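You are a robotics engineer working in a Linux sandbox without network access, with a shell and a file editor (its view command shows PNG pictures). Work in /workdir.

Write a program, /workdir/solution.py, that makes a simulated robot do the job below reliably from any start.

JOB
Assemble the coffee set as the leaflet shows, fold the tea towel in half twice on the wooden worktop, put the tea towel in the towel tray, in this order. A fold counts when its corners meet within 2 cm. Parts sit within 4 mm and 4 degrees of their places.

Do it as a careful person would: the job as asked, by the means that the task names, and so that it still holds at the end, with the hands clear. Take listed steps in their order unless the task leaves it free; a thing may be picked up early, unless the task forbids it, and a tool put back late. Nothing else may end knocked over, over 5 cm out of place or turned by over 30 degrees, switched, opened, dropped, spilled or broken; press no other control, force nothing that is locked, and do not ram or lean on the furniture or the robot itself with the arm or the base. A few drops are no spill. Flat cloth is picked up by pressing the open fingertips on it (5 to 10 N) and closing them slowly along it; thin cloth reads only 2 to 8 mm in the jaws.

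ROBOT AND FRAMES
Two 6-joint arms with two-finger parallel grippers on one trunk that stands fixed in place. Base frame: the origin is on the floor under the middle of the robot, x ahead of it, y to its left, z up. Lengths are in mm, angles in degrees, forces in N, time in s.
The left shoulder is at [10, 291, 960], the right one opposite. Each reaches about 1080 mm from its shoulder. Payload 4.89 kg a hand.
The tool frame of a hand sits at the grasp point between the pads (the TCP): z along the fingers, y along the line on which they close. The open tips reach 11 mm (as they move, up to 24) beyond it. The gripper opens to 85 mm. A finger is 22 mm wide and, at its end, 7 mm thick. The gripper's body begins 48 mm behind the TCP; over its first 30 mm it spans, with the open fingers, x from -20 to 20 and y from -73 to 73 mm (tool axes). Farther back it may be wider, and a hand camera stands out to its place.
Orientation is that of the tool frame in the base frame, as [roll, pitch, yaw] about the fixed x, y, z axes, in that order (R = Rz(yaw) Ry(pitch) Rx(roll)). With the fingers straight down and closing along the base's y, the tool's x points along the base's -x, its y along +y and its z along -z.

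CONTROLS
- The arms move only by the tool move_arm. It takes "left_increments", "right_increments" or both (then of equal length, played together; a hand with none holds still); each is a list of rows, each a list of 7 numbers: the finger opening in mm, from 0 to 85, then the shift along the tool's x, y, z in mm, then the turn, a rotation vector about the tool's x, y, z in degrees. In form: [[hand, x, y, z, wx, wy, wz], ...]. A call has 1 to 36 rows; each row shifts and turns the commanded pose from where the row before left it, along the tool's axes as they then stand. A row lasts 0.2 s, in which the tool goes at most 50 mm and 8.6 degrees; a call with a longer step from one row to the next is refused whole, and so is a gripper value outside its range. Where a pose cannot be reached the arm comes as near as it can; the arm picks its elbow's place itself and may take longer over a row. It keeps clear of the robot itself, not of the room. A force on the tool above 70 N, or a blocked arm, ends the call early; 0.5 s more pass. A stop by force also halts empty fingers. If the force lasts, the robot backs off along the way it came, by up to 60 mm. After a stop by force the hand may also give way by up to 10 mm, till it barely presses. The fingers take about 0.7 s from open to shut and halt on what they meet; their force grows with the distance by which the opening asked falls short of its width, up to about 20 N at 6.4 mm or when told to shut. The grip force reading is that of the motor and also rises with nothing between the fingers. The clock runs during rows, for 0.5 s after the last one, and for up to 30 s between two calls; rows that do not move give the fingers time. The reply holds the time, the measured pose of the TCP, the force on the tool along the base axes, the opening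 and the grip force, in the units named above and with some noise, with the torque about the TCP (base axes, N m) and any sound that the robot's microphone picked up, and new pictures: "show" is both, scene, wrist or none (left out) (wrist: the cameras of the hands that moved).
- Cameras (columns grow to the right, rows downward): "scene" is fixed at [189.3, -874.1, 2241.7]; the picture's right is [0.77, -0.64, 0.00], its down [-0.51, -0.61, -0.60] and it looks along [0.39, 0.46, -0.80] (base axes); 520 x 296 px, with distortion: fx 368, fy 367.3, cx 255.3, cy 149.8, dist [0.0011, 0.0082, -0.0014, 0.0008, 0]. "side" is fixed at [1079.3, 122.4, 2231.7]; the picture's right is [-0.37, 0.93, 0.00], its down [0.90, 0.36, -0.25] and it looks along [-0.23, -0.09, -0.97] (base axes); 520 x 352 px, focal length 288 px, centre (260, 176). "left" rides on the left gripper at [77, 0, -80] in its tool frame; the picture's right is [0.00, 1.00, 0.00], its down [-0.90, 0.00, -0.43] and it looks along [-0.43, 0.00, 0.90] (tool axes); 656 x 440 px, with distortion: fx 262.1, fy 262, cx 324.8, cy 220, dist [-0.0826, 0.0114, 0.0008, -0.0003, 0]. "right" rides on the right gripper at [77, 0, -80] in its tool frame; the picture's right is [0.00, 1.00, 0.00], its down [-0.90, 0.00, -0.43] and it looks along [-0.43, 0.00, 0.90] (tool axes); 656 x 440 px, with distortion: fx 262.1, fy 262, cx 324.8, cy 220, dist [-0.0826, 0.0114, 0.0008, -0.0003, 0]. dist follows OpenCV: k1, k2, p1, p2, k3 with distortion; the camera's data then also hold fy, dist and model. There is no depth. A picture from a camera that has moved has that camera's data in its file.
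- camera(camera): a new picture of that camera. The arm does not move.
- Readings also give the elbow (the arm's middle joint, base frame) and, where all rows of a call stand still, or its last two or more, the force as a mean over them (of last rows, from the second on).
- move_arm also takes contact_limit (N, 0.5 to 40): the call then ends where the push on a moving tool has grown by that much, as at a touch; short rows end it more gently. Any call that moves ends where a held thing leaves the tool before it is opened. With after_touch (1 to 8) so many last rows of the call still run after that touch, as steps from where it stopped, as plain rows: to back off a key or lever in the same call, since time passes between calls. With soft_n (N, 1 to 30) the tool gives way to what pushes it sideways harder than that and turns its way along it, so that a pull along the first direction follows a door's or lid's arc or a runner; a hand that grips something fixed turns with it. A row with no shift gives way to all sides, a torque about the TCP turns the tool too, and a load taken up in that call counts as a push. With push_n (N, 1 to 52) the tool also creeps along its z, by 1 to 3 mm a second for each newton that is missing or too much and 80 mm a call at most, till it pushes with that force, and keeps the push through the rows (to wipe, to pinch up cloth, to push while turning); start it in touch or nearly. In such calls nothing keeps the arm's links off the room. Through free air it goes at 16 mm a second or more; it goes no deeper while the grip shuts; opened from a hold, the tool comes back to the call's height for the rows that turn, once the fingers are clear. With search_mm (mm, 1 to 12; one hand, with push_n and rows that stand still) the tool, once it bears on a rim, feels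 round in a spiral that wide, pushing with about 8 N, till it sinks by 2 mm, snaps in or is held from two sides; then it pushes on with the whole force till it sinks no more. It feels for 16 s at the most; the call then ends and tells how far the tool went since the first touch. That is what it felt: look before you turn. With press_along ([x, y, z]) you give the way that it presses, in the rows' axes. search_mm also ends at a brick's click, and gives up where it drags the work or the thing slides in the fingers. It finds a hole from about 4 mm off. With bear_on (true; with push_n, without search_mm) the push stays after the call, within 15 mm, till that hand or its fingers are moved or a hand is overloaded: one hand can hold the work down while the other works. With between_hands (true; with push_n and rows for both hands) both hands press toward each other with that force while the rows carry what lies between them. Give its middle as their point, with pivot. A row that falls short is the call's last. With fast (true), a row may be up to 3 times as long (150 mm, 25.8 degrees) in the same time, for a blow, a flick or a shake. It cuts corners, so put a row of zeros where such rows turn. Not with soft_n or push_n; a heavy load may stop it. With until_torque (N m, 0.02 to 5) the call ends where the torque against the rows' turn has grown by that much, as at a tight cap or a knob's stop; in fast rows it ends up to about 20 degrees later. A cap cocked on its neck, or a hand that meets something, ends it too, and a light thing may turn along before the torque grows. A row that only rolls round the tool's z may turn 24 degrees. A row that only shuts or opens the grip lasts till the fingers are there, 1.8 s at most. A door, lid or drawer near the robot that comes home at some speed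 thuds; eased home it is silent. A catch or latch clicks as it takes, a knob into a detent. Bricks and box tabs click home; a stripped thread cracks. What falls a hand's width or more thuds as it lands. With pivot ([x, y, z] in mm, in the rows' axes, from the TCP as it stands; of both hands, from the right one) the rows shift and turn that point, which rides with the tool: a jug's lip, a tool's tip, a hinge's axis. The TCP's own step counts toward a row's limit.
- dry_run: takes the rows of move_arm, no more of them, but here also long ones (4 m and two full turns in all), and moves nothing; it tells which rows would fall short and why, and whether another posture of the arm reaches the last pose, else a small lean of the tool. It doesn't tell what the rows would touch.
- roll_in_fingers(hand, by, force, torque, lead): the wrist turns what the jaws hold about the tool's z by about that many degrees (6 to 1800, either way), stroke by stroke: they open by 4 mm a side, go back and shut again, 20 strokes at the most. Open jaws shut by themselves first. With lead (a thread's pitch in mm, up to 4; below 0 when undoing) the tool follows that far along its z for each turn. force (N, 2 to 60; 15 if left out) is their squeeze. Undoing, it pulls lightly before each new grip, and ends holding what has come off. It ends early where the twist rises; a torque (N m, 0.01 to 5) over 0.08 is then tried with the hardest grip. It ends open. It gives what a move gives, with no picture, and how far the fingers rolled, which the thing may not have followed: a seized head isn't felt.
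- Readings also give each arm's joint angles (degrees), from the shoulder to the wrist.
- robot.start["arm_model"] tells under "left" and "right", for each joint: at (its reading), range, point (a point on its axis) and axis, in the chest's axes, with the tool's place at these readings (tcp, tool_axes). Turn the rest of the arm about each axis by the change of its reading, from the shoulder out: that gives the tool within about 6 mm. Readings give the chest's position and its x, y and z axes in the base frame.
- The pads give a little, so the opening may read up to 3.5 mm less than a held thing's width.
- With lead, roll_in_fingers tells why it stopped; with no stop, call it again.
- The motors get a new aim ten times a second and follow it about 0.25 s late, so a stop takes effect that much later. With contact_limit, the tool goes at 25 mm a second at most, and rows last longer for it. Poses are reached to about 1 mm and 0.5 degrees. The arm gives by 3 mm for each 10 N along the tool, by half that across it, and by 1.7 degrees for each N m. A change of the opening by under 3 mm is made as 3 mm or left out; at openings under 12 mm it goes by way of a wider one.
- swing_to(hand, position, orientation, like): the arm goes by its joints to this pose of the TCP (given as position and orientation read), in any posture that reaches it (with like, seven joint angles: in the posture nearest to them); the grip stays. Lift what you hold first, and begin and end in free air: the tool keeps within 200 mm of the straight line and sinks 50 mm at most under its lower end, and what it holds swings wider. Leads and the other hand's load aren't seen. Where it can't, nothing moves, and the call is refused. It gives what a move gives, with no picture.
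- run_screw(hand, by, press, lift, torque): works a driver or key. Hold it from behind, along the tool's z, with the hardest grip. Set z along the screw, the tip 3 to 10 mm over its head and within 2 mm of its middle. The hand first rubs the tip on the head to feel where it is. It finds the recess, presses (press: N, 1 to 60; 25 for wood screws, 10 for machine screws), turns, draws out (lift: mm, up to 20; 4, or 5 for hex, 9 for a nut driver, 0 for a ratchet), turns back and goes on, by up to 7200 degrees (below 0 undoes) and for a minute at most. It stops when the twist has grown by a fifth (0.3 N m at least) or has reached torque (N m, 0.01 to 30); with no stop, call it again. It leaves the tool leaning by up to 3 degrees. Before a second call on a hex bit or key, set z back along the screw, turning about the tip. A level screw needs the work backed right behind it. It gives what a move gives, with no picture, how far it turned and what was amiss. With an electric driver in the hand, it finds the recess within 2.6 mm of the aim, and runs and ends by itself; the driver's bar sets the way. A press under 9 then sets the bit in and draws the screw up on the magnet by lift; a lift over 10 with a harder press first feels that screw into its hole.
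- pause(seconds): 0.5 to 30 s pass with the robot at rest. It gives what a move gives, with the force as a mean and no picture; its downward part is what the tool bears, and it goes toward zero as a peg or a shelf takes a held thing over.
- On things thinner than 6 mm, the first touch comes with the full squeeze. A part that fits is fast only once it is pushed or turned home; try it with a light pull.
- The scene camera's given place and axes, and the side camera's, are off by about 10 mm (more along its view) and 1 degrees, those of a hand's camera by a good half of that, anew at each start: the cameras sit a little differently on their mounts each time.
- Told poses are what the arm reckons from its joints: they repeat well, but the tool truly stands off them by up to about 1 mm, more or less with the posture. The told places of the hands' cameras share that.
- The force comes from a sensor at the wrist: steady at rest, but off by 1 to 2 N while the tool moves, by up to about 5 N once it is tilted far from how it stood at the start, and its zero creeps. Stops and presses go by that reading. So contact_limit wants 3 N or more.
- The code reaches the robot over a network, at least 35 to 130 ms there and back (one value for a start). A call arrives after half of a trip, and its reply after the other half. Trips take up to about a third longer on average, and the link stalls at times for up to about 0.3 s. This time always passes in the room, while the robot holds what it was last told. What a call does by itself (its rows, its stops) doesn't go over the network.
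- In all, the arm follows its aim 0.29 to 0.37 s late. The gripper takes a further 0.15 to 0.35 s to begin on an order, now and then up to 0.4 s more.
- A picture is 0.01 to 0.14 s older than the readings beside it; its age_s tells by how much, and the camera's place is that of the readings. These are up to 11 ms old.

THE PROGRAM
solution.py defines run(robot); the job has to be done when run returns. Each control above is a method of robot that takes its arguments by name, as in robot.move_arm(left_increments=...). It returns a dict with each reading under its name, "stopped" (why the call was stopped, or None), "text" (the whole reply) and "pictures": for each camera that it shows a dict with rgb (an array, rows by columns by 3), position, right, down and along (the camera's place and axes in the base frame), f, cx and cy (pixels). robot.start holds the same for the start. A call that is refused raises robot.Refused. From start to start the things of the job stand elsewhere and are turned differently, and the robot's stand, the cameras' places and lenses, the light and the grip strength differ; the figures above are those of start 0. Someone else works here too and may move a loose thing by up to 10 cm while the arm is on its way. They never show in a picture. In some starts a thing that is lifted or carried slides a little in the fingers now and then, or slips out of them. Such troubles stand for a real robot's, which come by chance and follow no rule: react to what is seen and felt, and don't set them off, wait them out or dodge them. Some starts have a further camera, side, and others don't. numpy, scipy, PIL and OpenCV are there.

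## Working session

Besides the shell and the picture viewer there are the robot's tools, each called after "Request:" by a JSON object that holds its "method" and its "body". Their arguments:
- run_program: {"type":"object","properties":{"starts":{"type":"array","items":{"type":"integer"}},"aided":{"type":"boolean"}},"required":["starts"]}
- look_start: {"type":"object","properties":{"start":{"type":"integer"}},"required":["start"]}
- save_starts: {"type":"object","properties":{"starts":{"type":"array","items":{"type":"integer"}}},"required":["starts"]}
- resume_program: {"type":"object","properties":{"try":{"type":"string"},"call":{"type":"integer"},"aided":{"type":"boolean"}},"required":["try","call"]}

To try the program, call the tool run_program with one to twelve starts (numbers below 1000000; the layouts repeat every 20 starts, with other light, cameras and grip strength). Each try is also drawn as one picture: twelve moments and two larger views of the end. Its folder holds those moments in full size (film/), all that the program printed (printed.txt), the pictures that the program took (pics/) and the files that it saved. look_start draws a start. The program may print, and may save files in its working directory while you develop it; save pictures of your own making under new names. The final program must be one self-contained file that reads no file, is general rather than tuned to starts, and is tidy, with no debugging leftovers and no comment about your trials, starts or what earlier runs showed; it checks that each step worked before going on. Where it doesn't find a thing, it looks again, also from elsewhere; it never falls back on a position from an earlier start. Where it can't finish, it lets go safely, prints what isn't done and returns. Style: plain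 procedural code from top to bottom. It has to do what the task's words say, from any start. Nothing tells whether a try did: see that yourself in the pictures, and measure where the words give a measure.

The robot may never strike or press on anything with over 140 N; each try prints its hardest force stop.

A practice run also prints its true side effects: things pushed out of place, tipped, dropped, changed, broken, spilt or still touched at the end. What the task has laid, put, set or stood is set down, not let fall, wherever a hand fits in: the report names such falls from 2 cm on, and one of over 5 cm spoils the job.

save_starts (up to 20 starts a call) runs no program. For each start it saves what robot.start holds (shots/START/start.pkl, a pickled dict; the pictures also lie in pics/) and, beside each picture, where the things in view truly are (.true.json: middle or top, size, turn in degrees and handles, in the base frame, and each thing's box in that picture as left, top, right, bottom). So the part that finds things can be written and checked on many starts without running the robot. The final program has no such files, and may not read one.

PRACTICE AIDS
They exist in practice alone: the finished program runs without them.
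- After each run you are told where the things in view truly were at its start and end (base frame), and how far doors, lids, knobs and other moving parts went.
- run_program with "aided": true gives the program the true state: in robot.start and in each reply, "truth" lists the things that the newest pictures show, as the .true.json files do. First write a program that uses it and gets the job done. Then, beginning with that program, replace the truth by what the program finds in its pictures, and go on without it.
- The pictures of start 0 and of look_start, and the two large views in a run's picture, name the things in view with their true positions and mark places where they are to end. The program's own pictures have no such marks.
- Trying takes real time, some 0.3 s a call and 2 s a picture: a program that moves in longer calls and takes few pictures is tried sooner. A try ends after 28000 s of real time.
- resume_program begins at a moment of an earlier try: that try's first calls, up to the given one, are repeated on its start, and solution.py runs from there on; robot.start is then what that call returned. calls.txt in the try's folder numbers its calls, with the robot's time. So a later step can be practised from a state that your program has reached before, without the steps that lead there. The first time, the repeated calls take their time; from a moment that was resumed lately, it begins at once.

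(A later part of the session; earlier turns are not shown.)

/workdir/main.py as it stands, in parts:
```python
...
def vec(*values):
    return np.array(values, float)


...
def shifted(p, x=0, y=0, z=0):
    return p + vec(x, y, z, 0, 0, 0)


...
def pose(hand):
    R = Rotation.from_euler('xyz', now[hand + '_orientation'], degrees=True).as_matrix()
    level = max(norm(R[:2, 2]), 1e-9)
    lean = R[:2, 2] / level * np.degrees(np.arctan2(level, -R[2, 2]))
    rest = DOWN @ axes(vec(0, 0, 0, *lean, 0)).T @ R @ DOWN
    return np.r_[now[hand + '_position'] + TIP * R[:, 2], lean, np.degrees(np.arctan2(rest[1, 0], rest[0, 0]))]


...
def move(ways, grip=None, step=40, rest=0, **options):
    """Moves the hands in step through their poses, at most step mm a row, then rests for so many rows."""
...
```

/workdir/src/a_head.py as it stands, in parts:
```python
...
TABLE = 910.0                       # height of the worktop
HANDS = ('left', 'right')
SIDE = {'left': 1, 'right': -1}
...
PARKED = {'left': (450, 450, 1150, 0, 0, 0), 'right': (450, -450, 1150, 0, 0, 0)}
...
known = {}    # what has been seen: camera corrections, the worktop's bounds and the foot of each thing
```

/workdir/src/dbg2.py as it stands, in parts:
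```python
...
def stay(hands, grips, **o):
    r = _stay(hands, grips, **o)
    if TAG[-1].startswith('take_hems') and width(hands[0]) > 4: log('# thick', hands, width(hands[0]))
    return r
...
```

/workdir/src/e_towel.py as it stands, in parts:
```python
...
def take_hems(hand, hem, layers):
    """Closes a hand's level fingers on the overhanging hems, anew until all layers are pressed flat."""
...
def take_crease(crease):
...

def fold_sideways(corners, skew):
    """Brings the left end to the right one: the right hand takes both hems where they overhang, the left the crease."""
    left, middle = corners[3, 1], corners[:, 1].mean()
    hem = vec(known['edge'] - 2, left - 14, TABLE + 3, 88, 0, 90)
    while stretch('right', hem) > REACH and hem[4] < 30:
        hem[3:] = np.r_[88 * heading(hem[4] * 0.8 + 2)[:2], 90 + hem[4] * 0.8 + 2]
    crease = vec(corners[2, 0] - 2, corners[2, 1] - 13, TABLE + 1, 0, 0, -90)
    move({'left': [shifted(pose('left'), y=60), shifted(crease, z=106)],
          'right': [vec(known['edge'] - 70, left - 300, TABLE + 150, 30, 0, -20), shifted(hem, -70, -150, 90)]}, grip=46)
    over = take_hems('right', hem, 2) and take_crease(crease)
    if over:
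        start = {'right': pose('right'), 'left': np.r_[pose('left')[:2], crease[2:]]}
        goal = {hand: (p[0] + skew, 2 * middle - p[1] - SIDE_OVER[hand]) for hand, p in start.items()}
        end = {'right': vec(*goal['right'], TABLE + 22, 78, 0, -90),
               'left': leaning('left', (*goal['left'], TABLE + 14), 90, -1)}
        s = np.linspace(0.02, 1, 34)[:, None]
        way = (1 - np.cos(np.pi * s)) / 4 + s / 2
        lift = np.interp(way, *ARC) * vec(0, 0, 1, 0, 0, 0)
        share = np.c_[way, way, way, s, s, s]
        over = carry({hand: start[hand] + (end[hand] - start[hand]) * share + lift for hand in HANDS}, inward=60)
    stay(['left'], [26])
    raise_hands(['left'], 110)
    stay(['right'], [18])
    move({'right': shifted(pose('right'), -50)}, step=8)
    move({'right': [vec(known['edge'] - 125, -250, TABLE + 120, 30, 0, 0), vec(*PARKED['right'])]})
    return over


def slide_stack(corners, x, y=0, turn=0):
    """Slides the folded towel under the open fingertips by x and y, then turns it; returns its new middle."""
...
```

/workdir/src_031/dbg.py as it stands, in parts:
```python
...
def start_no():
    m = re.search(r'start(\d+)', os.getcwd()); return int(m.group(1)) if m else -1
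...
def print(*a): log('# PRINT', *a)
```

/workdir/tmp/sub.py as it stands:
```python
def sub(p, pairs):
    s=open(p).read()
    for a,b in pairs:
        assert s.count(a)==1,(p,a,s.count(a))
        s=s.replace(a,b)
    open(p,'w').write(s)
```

```bash
cd /workdir; for r in 054 055 056 057 058 059 060 061 062 063 064 066 067 068 069; do f=$(ls -d runs/${r}_* 2>/dev/null | head -1); [ -n "$f" ] && { echo "== $r $(ls -d runs/${r}_* | wc -l)"; awk '/^def print/{p=1;next} p' $f/solution.py | grep -v "^$" | cut -c1-200 | head -24; grep "^WAY_UP" $f/solution.py | head -1; }; done
```

```text
== 054 8
def tow(*a):
    if 'tea towel' not in TRUE: return ''
    t = TRUE['tea towel']; c = np.array(t['own_corners']); E = TRUE['wooden worktop']['top'][0]-315 if 0 else known['edge']
    d = {f'{a}{b}': np.linalg.norm((c[a]-c[b])[:2]) for a, b in [(0,1),(3,2),(0,3),(1,2),(0,2),(1,3)]}
    f = lambda a, b: '(%+d,%+d,%d)' % (*(c[a]-c[b])[:2], c[a][2]-910)
    if d['01'] > 200 and d['03'] > 300: return 'TRUE ' + ' '.join('(%d,%d,%d)' % tuple(k-(0, 0, 910)) for k in c)
    if d['03'] > 300: rel = 'c1%s c3(%d,%d,%d) c2-c3%s' % (f(1,0), c[3][0]-E, c[3][1], c[3][2]-910, f(2,3))
    else: rel = ' '.join('c%d%s' % (k, f(k,0)) for k in (1, 2, 3))
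    return 'TRUE c0(%d,%d,%d) ' % (c[0][0]-E, c[0][1], c[0][2]-910) + rel + ' top %d MAX %.0f' % (t['top_z']-910, max(d.values()) if d['03'] < 300 else max(d['01'], d['32']))
def peek(tag, hand='left'):
    now.update({k: v for k, v in now['robot'].camera(camera='scene').items() if k == 'truth'}); absorb(); log('# peek', tag, tow())
for _n in ('see_towel', 'see_stack'): traced(_n, 0, tow)
traced('take_hems', 0, lambda *a: width('right'))
_stay = stay
def stay(hands, grips, **o):
    r = _stay(hands, grips, **o)
    if TAG[-1].startswith('take_hems') and width('right') > 4: log('# thick', width('right'))
    return r
traced('pinch', 2, lambda h, *a: [width(k) for k in h])
for _n in ('fold_sideways', 'carry', 'is_in_tray'): traced(_n, 0)
traced('see_tray', 0, lambda: (str(known['tray']), '%.1f' % known['tray turn'], TRUE.get('towel tray', {}).get('centre'), TRUE.get('towel tray', {}).get('yaw')))
def assemble(): pass
ASIDE = 8
_carry = carry
== 055 12
def tow(*a):
    if 'tea towel' not in TRUE: return ''
    t = TRUE['tea towel']; c = np.array(t['own_corners']); E = TRUE['wooden worktop']['top'][0]-315 if 0 else known['edge']
    d = {f'{a}{b}': np.linalg.norm((c[a]-c[b])[:2]) for a, b in [(0,1),(3,2),(0,3),(1,2),(0,2),(1,3)]}
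    f = lambda a, b: '(%+d,%+d,%d)' % (*(c[a]-c[b])[:2], c[a][2]-910)
    if d['01'] > 200 and d['03'] > 300: return 'TRUE ' + ' '.join('(%d,%d,%d)' % tuple(k-(0, 0, 910)) for k in c)
    if d['03'] > 300: rel = 'c1%s c3(%d,%d,%d) c2-c3%s' % (f(1,0), c[3][0]-E, c[3][1], c[3][2]-910, f(2,3))
    else: rel = ' '.join('c%d%s' % (k, f(k,0)) for k in (1, 2, 3))
    return 'TRUE c0(%d,%d,%d) ' % (c[0][0]-E, c[0][1], c[0][2]-910) + rel + ' top %d MAX %.0f' % (t['top_z']-910, max(d.values()) if d['03'] < 300 else max(d['01'], d['32']))
def peek(tag, hand='left'):
    now.update({k: v for k, v in now['robot'].camera(camera='scene').items() if k == 'truth'}); absorb(); log('# peek', tag, tow())
for _n in ('see_towel', 'see_stack'): traced(_n, 0, tow)
traced('take_hems', 0, lambda *a: width('right'))
_stay = stay
def stay(hands, grips, **o):
    r = _stay(hands, grips, **o)
    if TAG[-1].startswith('take_hems') and width('right') > 4: log('# thick', width('right'))
    return r
traced('pinch', 2, lambda h, *a: [width(k) for k in h])
for _n in ('fold_sideways', 'carry', 'is_in_tray'): traced(_n, 0)
traced('see_tray', 0, lambda: (str(known['tray']), '%.1f' % known['tray turn'], TRUE.get('towel tray', {}).get('centre'), TRUE.get('towel tray', {}).get('yaw')))
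def assemble(): pass
ASIDE = 3
_carry = carry
== 056 6
def tow(*a):
    if 'tea towel' not in TRUE: return ''
    t = TRUE['tea towel']; c = np.array(t['own_corners']); E = TRUE['wooden worktop']['top'][0]-315 if 0 else known['edge']
    d = {f'{a}{b}': np.linalg.norm((c[a]-c[b])[:2]) for a, b in [(0,1),(3,2),(0,3),(1,2),(0,2),(1,3)]}
    f = lambda a, b: '(%+d,%+d,%d)' % (*(c[a]-c[b])[:2], c[a][2]-910)
    if d['01'] > 200 and d['03'] > 300: return 'TRUE ' + ' '.join('(%d,%d,%d)' % tuple(k-(0, 0, 910)) for k in c)
    if d['03'] > 300: rel = 'c1%s c3(%d,%d,%d) c2-c3%s' % (f(1,0), c[3][0]-E, c[3][1], c[3][2]-910, f(2,3))
    else: rel = ' '.join('c%d%s' % (k, f(k,0)) for k in (1, 2, 3))
    return 'TRUE c0(%d,%d,%d) ' % (c[0][0]-E, c[0][1], c[0][2]-910) + rel + ' top %d MAX %.0f' % (t['top_z']-910, max(d.values()) if d['03'] < 300 else max(d['01'], d['32']))
def peek(tag, hand='left'):
    now.update({k: v for k, v in now['robot'].camera(camera='scene').items() if k == 'truth'}); absorb(); log('# peek', tag, tow())
for _n in ('see_towel', 'see_stack'): traced(_n, 0, tow)
traced('take_hems', 0, lambda *a: width('right'))
_stay = stay
def stay(hands, grips, **o):
    r = _stay(hands, grips, **o)
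    if TAG[-1].startswith('take_hems') and width('right') > 4: log('# thick', width('right'))
    return r
traced('pinch', 2, lambda h, *a: [width(k) for k in h])
for _n in ('fold_sideways', 'carry', 'is_in_tray'): traced(_n, 0)
traced('see_tray', 0, lambda: (str(known['tray']), '%.1f' % known['tray turn'], TRUE.get('towel tray', {}).get('centre'), TRUE.get('towel tray', {}).get('yaw')))
def assemble(): pass
V = start_no()//20 % 3
GRIP_AT, LEAN = [(100, 30), (60, 30), (100, 5)][V]
== 057 6
def tow(*a):
    if 'tea towel' not in TRUE: return ''
    t = TRUE['tea towel']; c = np.array(t['own_corners']); E = TRUE['wooden worktop']['top'][0]-315 if 0 else known['edge']
    d = {f'{a}{b}': np.linalg.norm((c[a]-c[b])[:2]) for a, b in [(0,1),(3,2),(0,3),(1,2),(0,2),(1,3)]}
    f = lambda a, b: '(%+d,%+d,%d)' % (*(c[a]-c[b])[:2], c[a][2]-910)
    if d['01'] > 200 and d['03'] > 300: return 'TRUE ' + ' '.join('(%d,%d,%d)' % tuple(k-(0, 0, 910)) for k in c)
    if d['03'] > 300: rel = 'c1%s c3(%d,%d,%d) c2-c3%s' % (f(1,0), c[3][0]-E, c[3][1], c[3][2]-910, f(2,3))
    else: rel = ' '.join('c%d%s' % (k, f(k,0)) for k in (1, 2, 3))
    return 'TRUE c0(%d,%d,%d) ' % (c[0][0]-E, c[0][1], c[0][2]-910) + rel + ' top %d MAX %.0f' % (t['top_z']-910, max(d.values()) if d['03'] < 300 else max(d['01'], d['32']))
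def peek(tag, hand='left'):
    now.update({k: v for k, v in now['robot'].camera(camera='scene').items() if k == 'truth'}); absorb(); log('# peek', tag, tow())
for _n in ('see_towel', 'see_stack'): traced(_n, 0, tow)
traced('take_hems', 0, lambda *a: width('right'))
_stay = stay
def stay(hands, grips, **o):
    r = _stay(hands, grips, **o)
    if TAG[-1].startswith('take_hems') and width('right') > 4: log('# thick', width('right'))
    return r
traced('pinch', 2, lambda h, *a: [width(k) for k in h])
for _n in ('fold_sideways', 'carry', 'is_in_tray'): traced(_n, 0)
traced('see_tray', 0, lambda: (str(known['tray']), '%.1f' % known['tray turn'], TRUE.get('towel tray', {}).get('centre'), TRUE.get('towel tray', {}).get('yaw')))
def assemble(): pass
V = start_no()//20 % 3
TURN, GRIP_AT = [(-90, 13), (-90, 0), (90, 0)][V]
== 058 9
def tow(*a):
    if 'tea towel' not in TRUE: return ''
    t = TRUE['tea towel']; c = np.array(t['own_corners']); E = TRUE['wooden worktop']['top'][0]-315 if 0 else known['edge']
    d = {f'{a}{b}': np.linalg.norm((c[a]-c[b])[:2]) for a, b in [(0,1),(3,2),(0,3),(1,2),(0,2),(1,3)]}
    f = lambda a, b: '(%+d,%+d,%d)' % (*(c[a]-c[b])[:2], c[a][2]-910)
    if d['01'] > 200 and d['03'] > 300: return 'TRUE ' + ' '.join('(%d,%d,%d)' % tuple(k-(0, 0, 910)) for k in c)
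    if d['03'] > 300: rel = 'c1%s c3(%d,%d,%d) c2-c3%s' % (f(1,0), c[3][0]-E, c[3][1], c[3][2]-910, f(2,3))
    else: rel = ' '.join('c%d%s' % (k, f(k,0)) for k in (1, 2, 3))
    return 'TRUE c0(%d,%d,%d) ' % (c[0][0]-E, c[0][1], c[0][2]-910) + rel + ' top %d MAX %.0f' % (t['top_z']-910, max(d.values()) if d['03'] < 300 else max(d['01'], d['32']))
def peek(tag, hand='left'):
    now.update({k: v for k, v in now['robot'].camera(camera='scene').items() if k == 'truth'}); absorb(); log('# peek', tag, tow())
for _n in ('see_towel', 'see_stack'): traced(_n, 0, tow)
traced('take_hems', 1, lambda h, *a: (width(h), tow() if h == 'left' else ''))
_stay = stay
def stay(hands, grips, **o):
    r = _stay(hands, grips, **o)
    if TAG[-1].startswith('take_hems') and width(hands[0]) > 4: log('# thick', hands, width(hands[0]))
    return r
traced('pinch', 2, lambda h, *a: [width(k) for k in h])
for _n in ('fold_sideways', 'carry', 'is_in_tray'): traced(_n, 0)
traced('see_tray', 0, lambda: (str(known['tray']), '%.1f' % known['tray turn'], TRUE.get('towel tray', {}).get('centre'), TRUE.get('towel tray', {}).get('yaw')))
def assemble(): pass
V = start_no()//20 % 3
if V: WAY_UP = ((-2, 5, 70), (-3, 25, 65)) + WAY_UP[2:]
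WAY_UP = ((-2, 3, 88), (-3, 25, 75), (10, 80, 50), (45, 150, 30), (90, 235, 30))
== 059 1
def tow(*a):
    if 'tea towel' not in TRUE: return ''
    t = TRUE['tea towel']; c = np.array(t['own_corners']); E = TRUE['wooden worktop']['top'][0]-315 if 0 else known['edge']
    d = {f'{a}{b}': np.linalg.norm((c[a]-c[b])[:2]) for a, b in [(0,1),(3,2),(0,3),(1,2),(0,2),(1,3)]}
    f = lambda a, b: '(%+d,%+d,%d)' % (*(c[a]-c[b])[:2], c[a][2]-910)
    if d['01'] > 200 and d['03'] > 300: return 'TRUE ' + ' '.join('(%d,%d,%d)' % tuple(k-(0, 0, 910)) for k in c)
    if d['03'] > 300: rel = 'c1%s c3(%d,%d,%d) c2-c3%s' % (f(1,0), c[3][0]-E, c[3][1], c[3][2]-910, f(2,3))
    else: rel = ' '.join('c%d%s' % (k, f(k,0)) for k in (1, 2, 3))
    return 'TRUE c0(%d,%d,%d) ' % (c[0][0]-E, c[0][1], c[0][2]-910) + rel + ' top %d MAX %.0f' % (t['top_z']-910, max(d.values()) if d['03'] < 300 else max(d['01'], d['32']))
def peek(tag, hand='left'):
    now.update({k: v for k, v in now['robot'].camera(camera='scene').items() if k == 'truth'}); absorb(); log('# peek', tag, tow())
for _n in ('see_towel', 'see_stack'): traced(_n, 0, tow)
traced('take_hems', 1, lambda h, *a: (width(h), tow() if h == 'left' else ''))
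_stay = stay
def stay(hands, grips, **o):
    r = _stay(hands, grips, **o)
    if TAG[-1].startswith('take_hems') and width(hands[0]) > 4: log('# thick', hands, width(hands[0]))
    return r
traced('pinch', 2, lambda h, *a: [width(k) for k in h])
for _n in ('fold_sideways', 'carry', 'is_in_tray'): traced(_n, 0)
traced('see_tray', 0, lambda: (str(known['tray']), '%.1f' % known['tray turn'], TRUE.get('towel tray', {}).get('centre'), TRUE.get('towel tray', {}).get('yaw')))
VARS = [dict(down=((105,235,30),(25,125,30),(-50,55,30),(-90,24,30))),
        dict(up=WAY_UP[:2]+((10,80,55),(45,150,55),(90,235,55)), down=((130,235,55),(70,125,55),(-15,45,55),(-40,30,55),(-70,28,55))),
        dict(down=((130,235,30),(55,125,30),(-20,50,30),(-50,22,30),(-55,22,50),(-78,22,50))),
WAY_UP = ((-2, 3, 88), (-3, 25, 75), (10, 80, 50), (45, 150, 30), (90, 235, 30))
== 060 1
def tow(*a):
    if 'tea towel' not in TRUE: return ''
    t = TRUE['tea towel']; c = np.array(t['own_corners']); E = TRUE['wooden worktop']['top'][0]-315 if 0 else known['edge']
    d = {f'{a}{b}': np.linalg.norm((c[a]-c[b])[:2]) for a, b in [(0,1),(3,2),(0,3),(1,2),(0,2),(1,3)]}
    f = lambda a, b: '(%+d,%+d,%d)' % (*(c[a]-c[b])[:2], c[a][2]-910)
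    if d['01'] > 200 and d['03'] > 300: return 'TRUE ' + ' '.join('(%d,%d,%d)' % tuple(k-(0, 0, 910)) for k in c)
    if d['03'] > 300: rel = 'c1%s c3(%d,%d,%d) c2-c3%s' % (f(1,0), c[3][0]-E, c[3][1], c[3][2]-910, f(2,3))
    else: rel = ' '.join('c%d%s' % (k, f(k,0)) for k in (1, 2, 3))
    return 'TRUE c0(%d,%d,%d) ' % (c[0][0]-E, c[0][1], c[0][2]-910) + rel + ' top %d MAX %.0f' % (t['top_z']-910, max(d.values()) if d['03'] < 300 else max(d['01'], d['32']))
def peek(tag, hand='left'):
    now.update({k: v for k, v in now['robot'].camera(camera='scene').items() if k == 'truth'}); absorb(); log('# peek', tag, tow())
for _n in ('see_towel', 'see_stack'): traced(_n, 0, tow)
traced('take_hems', 1, lambda h, *a: (width(h), tow() if h == 'left' else ''))
_stay = stay
def stay(hands, grips, **o):
    r = _stay(hands, grips, **o)
    if TAG[-1].startswith('take_hems') and width(hands[0]) > 4: log('# thick', hands, width(hands[0]))
    return r
traced('pinch', 2, lambda h, *a: [width(k) for k in h])
for _n in ('fold_sideways', 'carry', 'is_in_tray'): traced(_n, 0)
traced('see_tray', 0, lambda: (str(known['tray']), '%.1f' % known['tray turn'], TRUE.get('towel tray', {}).get('centre'), TRUE.get('towel tray', {}).get('yaw')))
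VARS = [dict(down=((105,235,30),(25,125,30),(-50,55,30),(-90,24,30))),
        dict(up=WAY_UP[:2]+((10,80,55),(45,150,55),(90,235,55)), down=((130,235,55),(70,125,55),(-15,45,55),(-40,30,55),(-70,28,55))),
        dict(down=((130,235,30),(55,125,30),(-20,50,30),(-50,22,30),(-55,22,50),(-78,22,50))),
WAY_UP = ((-2, 3, 88), (-3, 25, 75), (10, 80, 50), (45, 150, 30), (90, 235, 30))
== 061 12
def tow(*a):
    if 'tea towel' not in TRUE: return ''
    t = TRUE['tea towel']; c = np.array(t['own_corners']); E = TRUE['wooden worktop']['top'][0]-315 if 0 else known['edge']
    d = {f'{a}{b}': np.linalg.norm((c[a]-c[b])[:2]) for a, b in [(0,1),(3,2),(0,3),(1,2),(0,2),(1,3)]}
    f = lambda a, b: '(%+d,%+d,%d)' % (*(c[a]-c[b])[:2], c[a][2]-910)
    if d['01'] > 200 and d['03'] > 300: return 'TRUE ' + ' '.join('(%d,%d,%d)' % tuple(k-(0, 0, 910)) for k in c)
    if d['03'] > 300: rel = 'c1%s c3(%d,%d,%d) c2-c3%s' % (f(1,0), c[3][0]-E, c[3][1], c[3][2]-910, f(2,3))
    else: rel = ' '.join('c%d%s' % (k, f(k,0)) for k in (1, 2, 3))
    return 'TRUE c0(%d,%d,%d) ' % (c[0][0]-E, c[0][1], c[0][2]-910) + rel + ' top %d MAX %.0f' % (t['top_z']-910, max(d.values()) if d['03'] < 300 else max(d['01'], d['32']))
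def peek(tag, hand='left'):
    now.update({k: v for k, v in now['robot'].camera(camera='scene').items() if k == 'truth'}); absorb(); log('# peek', tag, tow())
for _n in ('see_towel', 'see_stack'): traced(_n, 0, tow)
traced('take_hems', 1, lambda h, *a: (width(h), tow() if h == 'left' else ''))
_stay = stay
def stay(hands, grips, **o):
    r = _stay(hands, grips, **o)
    if TAG[-1].startswith('take_hems') and width(hands[0]) > 4: log('# thick', hands, width(hands[0]))
    return r
traced('pinch', 2, lambda h, *a: [width(k) for k in h])
for _n in ('fold_sideways', 'carry'): traced(_n, 0)
traced('is_in_tray', 0, lambda: (TRUE['towel tray']['centre'], TRUE['tea towel']['centre']) if TRUE else '')
traced('see_tray', 0, lambda: (str(known['tray']), '%.1f' % known['tray turn'], TRUE.get('towel tray', {}).get('centre'), TRUE.get('towel tray', {}).get('yaw')))
V = start_no()//20 % 2
if V == 1: WAY_DOWN = ((135, 235, 30), (60, 125, 30), (-15, 50, 30), (-45, 20, 30), (-79, 20, 30)); ASIDE = 4
WAY_UP = ((-2, 3, 88), (-3, 25, 75), (10, 80, 50), (45, 150, 30), (90, 235, 30))
== 062 12
def tow(*a):
    if 'tea towel' not in TRUE: return ''
    t = TRUE['tea towel']; c = np.array(t['own_corners']); E = TRUE['wooden worktop']['top'][0]-315 if 0 else known['edge']
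    d = {f'{a}{b}': np.linalg.norm((c[a]-c[b])[:2]) for a, b in [(0,1),(3,2),(0,3),(1,2),(0,2),(1,3)]}
    f = lambda a, b: '(%+d,%+d,%d)' % (*(c[a]-c[b])[:2], c[a][2]-910)
    if d['01'] > 200 and d['03'] > 300: return 'TRUE ' + ' '.join('(%d,%d,%d)' % tuple(k-(0, 0, 910)) for k in c)
    if d['03'] > 300: rel = 'c1%s c3(%d,%d,%d) c2-c3%s' % (f(1,0), c[3][0]-E, c[3][1], c[3][2]-910, f(2,3))
    else: rel = ' '.join('c%d%s' % (k, f(k,0)) for k in (1, 2, 3))
    return 'TRUE c0(%d,%d,%d) ' % (c[0][0]-E, c[0][1], c[0][2]-910) + rel + ' top %d MAX %.0f' % (t['top_z']-910, max(d.values()) if d['03'] < 300 else max(d['01'], d['32']))
def peek(tag, hand='left'):
    now.update({k: v for k, v in now['robot'].camera(camera='scene').items() if k == 'truth'}); absorb(); log('# peek', tag, tow())
for _n in ('see_towel', 'see_stack'): traced(_n, 0, tow)
traced('take_hems', 1, lambda h, *a: (width(h), tow() if h == 'left' else ''))
_stay = stay
def stay(hands, grips, **o):
    r = _stay(hands, grips, **o)
    if TAG[-1].startswith('take_hems') and width(hands[0]) > 4: log('# thick', hands, width(hands[0]))
    return r
traced('pinch', 2, lambda h, *a: [width(k) for k in h])
for _n in ('fold_sideways', 'carry'): traced(_n, 0)
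traced('is_in_tray', 0, lambda: (TRUE['towel tray']['centre'], TRUE['tea towel']['centre']) if TRUE else '')
traced('see_tray', 0, lambda: (str(known['tray']), '%.1f' % known['tray turn'], TRUE.get('towel tray', {}).get('centre'), TRUE.get('towel tray', {}).get('yaw')))
def assemble(): pass
V = start_no()//20 % 3
WAY_UP = ((-2, 3, 88), (-3, 25, 75), (10, 80, 50), (45, 150, 30), (90, 235, 30))
== 063 12
def tow(*a):
    if 'tea towel' not in TRUE: return ''
    t = TRUE['tea towel']; c = np.array(t['own_corners']); E = TRUE['wooden worktop']['top'][0]-315 if 0 else known['edge']
    d = {f'{a}{b}': np.linalg.norm((c[a]-c[b])[:2]) for a, b in [(0,1),(3,2),(0,3),(1,2),(0,2),(1,3)]}
    f = lambda a, b: '(%+d,%+d,%d)' % (*(c[a]-c[b])[:2], c[a][2]-910)
    if d['01'] > 200 and d['03'] > 300: return 'TRUE ' + ' '.join('(%d,%d,%d)' % tuple(k-(0, 0, 910)) for k in c)
    if d['03'] > 300: rel = 'c1%s c3(%d,%d,%d) c2-c3%s' % (f(1,0), c[3][0]-E, c[3][1], c[3][2]-910, f(2,3))
    else: rel = ' '.join('c%d%s' % (k, f(k,0)) for k in (1, 2, 3))
    return 'TRUE c0(%d,%d,%d) ' % (c[0][0]-E, c[0][1], c[0][2]-910) + rel + ' top %d MAX %.0f' % (t['top_z']-910, max(d.values()) if d['03'] < 300 else max(d['01'], d['32']))
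def peek(tag, hand='left'):
    now.update({k: v for k, v in now['robot'].camera(camera='scene').items() if k == 'truth'}); absorb(); log('# peek', tag, tow())
for _n in ('see_towel', 'see_stack'): traced(_n, 0, tow)
traced('take_hems', 1, lambda h, *a: (width(h), tow() if h == 'left' else ''))
_stay = stay
def stay(hands, grips, **o):
    r = _stay(hands, grips, **o)
    if TAG[-1].startswith('take_hems') and width(hands[0]) > 4: log('# thick', hands, width(hands[0]))
    return r
traced('pinch', 2, lambda h, *a: [width(k) for k in h])
for _n in ('fold_sideways', 'carry'): traced(_n, 0)
traced('is_in_tray', 0, lambda: (TRUE['towel tray']['centre'], TRUE['tea towel']['centre']) if TRUE else '')
traced('see_tray', 0, lambda: (str(known['tray']), '%.1f' % known['tray turn'], TRUE.get('towel tray', {}).get('centre'), TRUE.get('towel tray', {}).get('yaw')))
def assemble(): pass
V = start_no()//20 % 3
WAY_UP = ((-2, 3, 88), (-3, 25, 75), (10, 80, 50), (45, 150, 30), (90, 235, 30))
== 064 12
def tow(*a):
    if 'tea towel' not in TRUE: return ''
    t = TRUE['tea towel']; c = np.array(t['own_corners']); E = TRUE['wooden worktop']['top'][0]-315 if 0 else known['edge']
    d = {f'{a}{b}': np.linalg.norm((c[a]-c[b])[:2]) for a, b in [(0,1),(3,2),(0,3),(1,2),(0,2),(1,3)]}
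    f = lambda a, b: '(%+d,%+d,%d)' % (*(c[a]-c[b])[:2], c[a][2]-910)
    if d['01'] > 200 and d['03'] > 300: return 'TRUE ' + ' '.join('(%d,%d,%d)' % tuple(k-(0, 0, 910)) for k in c)
    if d['03'] > 300: rel = 'c1%s c3(%d,%d,%d) c2-c3%s' % (f(1,0), c[3][0]-E, c[3][1], c[3][2]-910, f(2,3))
    else: rel = ' '.join('c%d%s' % (k, f(k,0)) for k in (1, 2, 3))
    return 'TRUE c0(%d,%d,%d) ' % (c[0][0]-E, c[0][1], c[0][2]-910) + rel + ' top %d MAX %.0f' % (t['top_z']-910, max(d.values()) if d['03'] < 300 else max(d['01'], d['32']))
def peek(tag, hand='left'):
    now.update({k: v for k, v in now['robot'].camera(camera='scene').items() if k == 'truth'}); absorb(); log('# peek', tag, tow())
for _n in ('see_towel', 'see_stack'): traced(_n, 0, tow)
traced('take_hems', 1, lambda h, *a: (width(h), tow() if h == 'left' else ''))
_stay = stay
def stay(hands, grips, **o):
    r = _stay(hands, grips, **o)
    if TAG[-1].startswith('take_hems') and width(hands[0]) > 4: log('# thick', hands, width(hands[0]))
    return r
traced('pinch', 2, lambda h, *a: [width(k) for k in h])
for _n in ('fold_sideways', 'carry'): traced(_n, 0)
traced('is_in_tray', 0, lambda: (TRUE['towel tray']['centre'], TRUE['tea towel']['centre']) if TRUE else '')
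traced('see_tray', 0, lambda: (str(known['tray']), '%.1f' % known['tray turn'], TRUE.get('towel tray', {}).get('centre'), TRUE.get('towel tray', {}).get('yaw')))
WAY_UP = ((-2, 3, 88), (-3, 25, 75), (10, 80, 50), (45, 150, 30), (90, 235, 30))
== 066 12
def tow(*a):
    if 'tea towel' not in TRUE: return ''
    t = TRUE['tea towel']; c = np.array(t['own_corners']); E = TRUE['wooden worktop']['top'][0]-315 if 0 else known['edge']
    d = {f'{a}{b}': np.linalg.norm((c[a]-c[b])[:2]) for a, b in [(0,1),(3,2),(0,3),(1,2),(0,2),(1,3)]}
    f = lambda a, b: '(%+d,%+d,%d)' % (*(c[a]-c[b])[:2], c[a][2]-910)
    if d['01'] > 200 and d['03'] > 300: return 'TRUE ' + ' '.join('(%d,%d,%d)' % tuple(k-(0, 0, 910)) for k in c)
    if d['03'] > 300: rel = 'c1%s c3(%d,%d,%d) c2-c3%s' % (f(1,0), c[3][0]-E, c[3][1], c[3][2]-910, f(2,3))
    else: rel = ' '.join('c%d%s' % (k, f(k,0)) for k in (1, 2, 3))
    return 'TRUE c0(%d,%d,%d) ' % (c[0][0]-E, c[0][1], c[0][2]-910) + rel + ' top %d MAX %.0f' % (t['top_z']-910, max(d.values()) if d['03'] < 300 else max(d['01'], d['32']))
def peek(tag, hand='left'):
    now.update({k: v for k, v in now['robot'].camera(camera='scene').items() if k == 'truth'}); absorb(); log('# peek', tag, tow())
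for _n in ('see_towel', 'see_stack'): traced(_n, 0, tow)
traced('take_hems', 1, lambda h, *a: (width(h), tow() if h == 'left' else ''))
_stay = stay
def stay(hands, grips, **o):
    r = _stay(hands, grips, **o)
    if TAG[-1].startswith('take_hems') and width(hands[0]) > 4: log('# thick', hands, width(hands[0]))
    return r
traced('pinch', 2, lambda h, *a: [width(k) for k in h])
for _n in ('fold_sideways', 'carry'): traced(_n, 0)
traced('is_in_tray', 0, lambda: (TRUE['towel tray']['centre'], TRUE['tea towel']['centre']) if TRUE else '')
traced('see_tray', 0, lambda: (str(known['tray']), '%.1f' % known['tray turn'], TRUE.get('towel tray', {}).get('centre'), TRUE.get('towel tray', {}).get('yaw')))
def assemble(): pass
V = start_no()//20 % 3
WAY_UP = ((-2, 3, 88), (-3, 25, 75), (10, 80, 50), (45, 150, 30), (90, 235, 30))
== 067 12
def tow(*a):
    if 'tea towel' not in TRUE: return ''
    t = TRUE['tea towel']; c = np.array(t['own_corners']); E = TRUE['wooden worktop']['top'][0]-315 if 0 else known['edge']
    d = {f'{a}{b}': np.linalg.norm((c[a]-c[b])[:2]) for a, b in [(0,1),(3,2),(0,3),(1,2),(0,2),(1,3)]}
    f = lambda a, b: '(%+d,%+d,%d)' % (*(c[a]-c[b])[:2], c[a][2]-910)
    if d['01'] > 200 and d['03'] > 300: return 'TRUE ' + ' '.join('(%d,%d,%d)' % tuple(k-(0, 0, 910)) for k in c)
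    if d['03'] > 300: rel = 'c1%s c3(%d,%d,%d) c2-c3%s' % (f(1,0), c[3][0]-E, c[3][1], c[3][2]-910, f(2,3))
    else: rel = ' '.join('c%d%s' % (k, f(k,0)) for k in (1, 2, 3))
    return 'TRUE c0(%d,%d,%d) ' % (c[0][0]-E, c[0][1], c[0][2]-910) + rel + ' top %d MAX %.0f' % (t['top_z']-910, max(d.values()) if d['03'] < 300 else max(d['01'], d['32']))
def peek(tag, hand='left'):
    now.update({k: v for k, v in now['robot'].camera(camera='scene').items() if k == 'truth'}); absorb(); log('# peek', tag, tow())
for _n in ('see_towel', 'see_stack'): traced(_n, 0, tow)
traced('take_hems', 1, lambda h, *a: (width(h), tow() if h == 'left' else ''))
_stay = stay
def stay(hands, grips, **o):
    r = _stay(hands, grips, **o)
    if TAG[-1].startswith('take_hems') and width(hands[0]) > 4: log('# thick', hands, width(hands[0]))
    return r
traced('pinch', 2, lambda h, *a: [width(k) for k in h])
for _n in ('fold_sideways', 'carry'): traced(_n, 0)
traced('is_in_tray', 0, lambda: (TRUE['towel tray']['centre'], TRUE['tea towel']['centre']) if TRUE else '')
traced('see_tray', 0, lambda: (str(known['tray']), '%.1f' % known['tray turn'], TRUE.get('towel tray', {}).get('centre'), TRUE.get('towel tray', {}).get('yaw')))
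def assemble(): pass
V = start_no()//20 % 3
WAY_UP = ((-2, 3, 88), (-3, 25, 75), (10, 80, 50), (45, 150, 30), (90, 235, 30))
== 068 12
def tow(*a):
    if 'tea towel' not in TRUE: return ''
    t = TRUE['tea towel']; c = np.array(t['own_corners']); E = TRUE['wooden worktop']['top'][0]-315 if 0 else known['edge']
    d = {f'{a}{b}': np.linalg.norm((c[a]-c[b])[:2]) for a, b in [(0,1),(3,2),(0,3),(1,2),(0,2),(1,3)]}
    f = lambda a, b: '(%+d,%+d,%d)' % (*(c[a]-c[b])[:2], c[a][2]-910)
    if d['01'] > 200 and d['03'] > 300: return 'TRUE ' + ' '.join('(%d,%d,%d)' % tuple(k-(0, 0, 910)) for k in c)
    if d['03'] > 300: rel = 'c1%s c3(%d,%d,%d) c2-c3%s' % (f(1,0), c[3][0]-E, c[3][1], c[3][2]-910, f(2,3))
    else: rel = ' '.join('c%d%s' % (k, f(k,0)) for k in (1, 2, 3))
    return 'TRUE c0(%d,%d,%d) ' % (c[0][0]-E, c[0][1], c[0][2]-910) + rel + ' top %d MAX %.0f' % (t['top_z']-910, max(d.values()) if d['03'] < 300 else max(d['01'], d['32']))
def peek(tag, hand='left'):
    now.update({k: v for k, v in now['robot'].camera(camera='scene').items() if k == 'truth'}); absorb(); log('# peek', tag, tow())
for _n in ('see_towel', 'see_stack'): traced(_n, 0, tow)
traced('take_hems', 1, lambda h, *a: (width(h), tow() if h == 'left' else ''))
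_stay = stay
def stay(hands, grips, **o):
    r = _stay(hands, grips, **o)
    if TAG[-1].startswith('take_hems') and width(hands[0]) > 4: log('# thick', hands, width(hands[0]))
    return r
traced('pinch', 2, lambda h, *a: [width(k) for k in h])
for _n in ('fold_sideways', 'carry'): traced(_n, 0)
traced('is_in_tray', 0, lambda: (TRUE['towel tray']['centre'], TRUE['tea towel']['centre']) if TRUE else '')
traced('see_tray', 0, lambda: (str(known['tray']), '%.1f' % known['tray turn'], TRUE.get('towel tray', {}).get('centre'), TRUE.get('towel tray', {}).get('yaw')))
WAY_UP = ((-2, 3, 76), (-3, 25, 68), (10, 80, 48), (45, 150, 30), (90, 235, 30))
== 069 1
def tow(*a):
    if 'tea towel' not in TRUE: return ''
    t = TRUE['tea towel']; c = np.array(t['own_corners']); E = TRUE['wooden worktop']['top'][0]-315 if 0 else known['edge']
    d = {f'{a}{b}': np.linalg.norm((c[a]-c[b])[:2]) for a, b in [(0,1),(3,2),(0,3),(1,2),(0,2),(1,3)]}
    f = lambda a, b: '(%+d,%+d,%d)' % (*(c[a]-c[b])[:2], c[a][2]-910)
    if d['01'] > 200 and d['03'] > 300: return 'TRUE ' + ' '.join('(%d,%d,%d)' % tuple(k-(0, 0, 910)) for k in c)
    if d['03'] > 300: rel = 'c1%s c3(%d,%d,%d) c2-c3%s' % (f(1,0), c[3][0]-E, c[3][1], c[3][2]-910, f(2,3))
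    else: rel = ' '.join('c%d%s' % (k, f(k,0)) for k in (1, 2, 3))
    return 'TRUE c0(%d,%d,%d) ' % (c[0][0]-E, c[0][1], c[0][2]-910) + rel + ' top %d MAX %.0f' % (t['top_z']-910, max(d.values()) if d['03'] < 300 else max(d['01'], d['32']))
def peek(tag, hand='left'):
    now.update({k: v for k, v in now['robot'].camera(camera='scene').items() if k == 'truth'}); absorb(); log('# peek', tag, tow())
for _n in ('see_towel', 'see_stack'): traced(_n, 0, tow)
traced('take_hems', 1, lambda h, *a: (width(h), tow() if h == 'left' else ''))
_stay = stay
def stay(hands, grips, **o):
    r = _stay(hands, grips, **o)
    if TAG[-1].startswith('take_hems') and width(hands[0]) > 4: log('# thick', hands, width(hands[0]))
    return r
traced('pinch', 2, lambda h, *a: [width(k) for k in h])
for _n in ('fold_sideways', 'carry'): traced(_n, 0)
traced('is_in_tray', 0, lambda: (TRUE['towel tray']['centre'], TRUE['tea towel']['centre']) if TRUE else '')
traced('see_tray', 0, lambda: (str(known['tray']), '%.1f' % known['tray turn'], TRUE.get('towel tray', {}).get('centre'), TRUE.get('towel tray', {}).get('yaw')))
def _run(robot):
    now.clear(); now.update(robot.start, robot=robot, left_asked=85, right_asked=85)
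WAY_UP = ((-2, 3, 76), (-3, 25, 68), (10, 80, 48), (45, 150, 30), (90, 235, 30))
```

```bash
cd /workdir; cp -r src src_070; python3 - <<'E'
exec(open('tmp/sub.py').read())
sub('src/e_towel.py',[
('''def fold_sideways(corners, skew):''','''def brush_hem(corners):
    """Brushes both ends of the top layer toward the front edge, which turns out a hem that lies flipped back."""
    spots = {hand: vec(known['edge'] + 55, y - 22 * SIDE[hand], TABLE + BRUSH, 0, 0, 90 * SIDE[hand])
             for hand, y in zip(HANDS, corners[[3, 0], 1])}
    move({hand: [shifted(spots[hand], z=170), spots[hand]] for hand in HANDS}, grip=0, step=30)
    move({hand: [shifted(spots[hand], -55), shifted(spots[hand], -90, 0, -8)] for hand in HANDS}, step=6)
    move({hand: [shifted(spots[hand], -105, 0, 10), shifted(spots[hand], -105, 0, 90)] for hand in HANDS}, step=15)


def fold_sideways(corners, skew):'''),
('''    over = take_hems('right', hem, 2) and take_crease(crease)
''','''    both_hems = take_hems('right', hem, 2)
    over = both_hems and take_crease(crease)
'''),
('''vec(*PARKED['right'])]})
    return over
''','''vec(*PARKED['right'])]})
    if not both_hems:
        brush_hem(corners)
    return over
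''')])
sub('src/a_head.py',[("ASIDE = 3 ","BRUSH = 7\nASIDE = 3 ")])
E
cat > tmp/var.py <<'E'
def assemble(): pass
V = start_no()//20 % 3
Z = [8, 8, 12][V]
WAY_UP = ((-2, Z, 76), (-3, 22+Z, 68)) + WAY_UP[2:]
if V == 0:
    BRUSH = 6 if start_no() % 20 in (0, 6) else 9
    _carry = carry
    def carry(paths, inward=0):
        r = _carry(paths, inward)
        if not inward and r:
            move({h: [shifted(pose(h), 12, 0, 14), shifted(pose(h), 34, 0, 12)+vec(0,0,0,-35,0,0)] for h in HANDS}, step=8)
            stay(HANDS, [20]); move({h: shifted(pose(h), 25, 0, 40) for h in HANDS}, step=12); move({h: shifted(pose(h), 0, 0, 30) for h in HANDS}, step=12)
        return r
E
./mk.sh src/dbg.py src/dbg2.py tmp/var.py; python3 -c "print([(s,s//20%3) for s in (2340,2360,2380)])"
```

```text
1032 main.py
[(2340, 0), (2360, 1), (2380, 2)]
```

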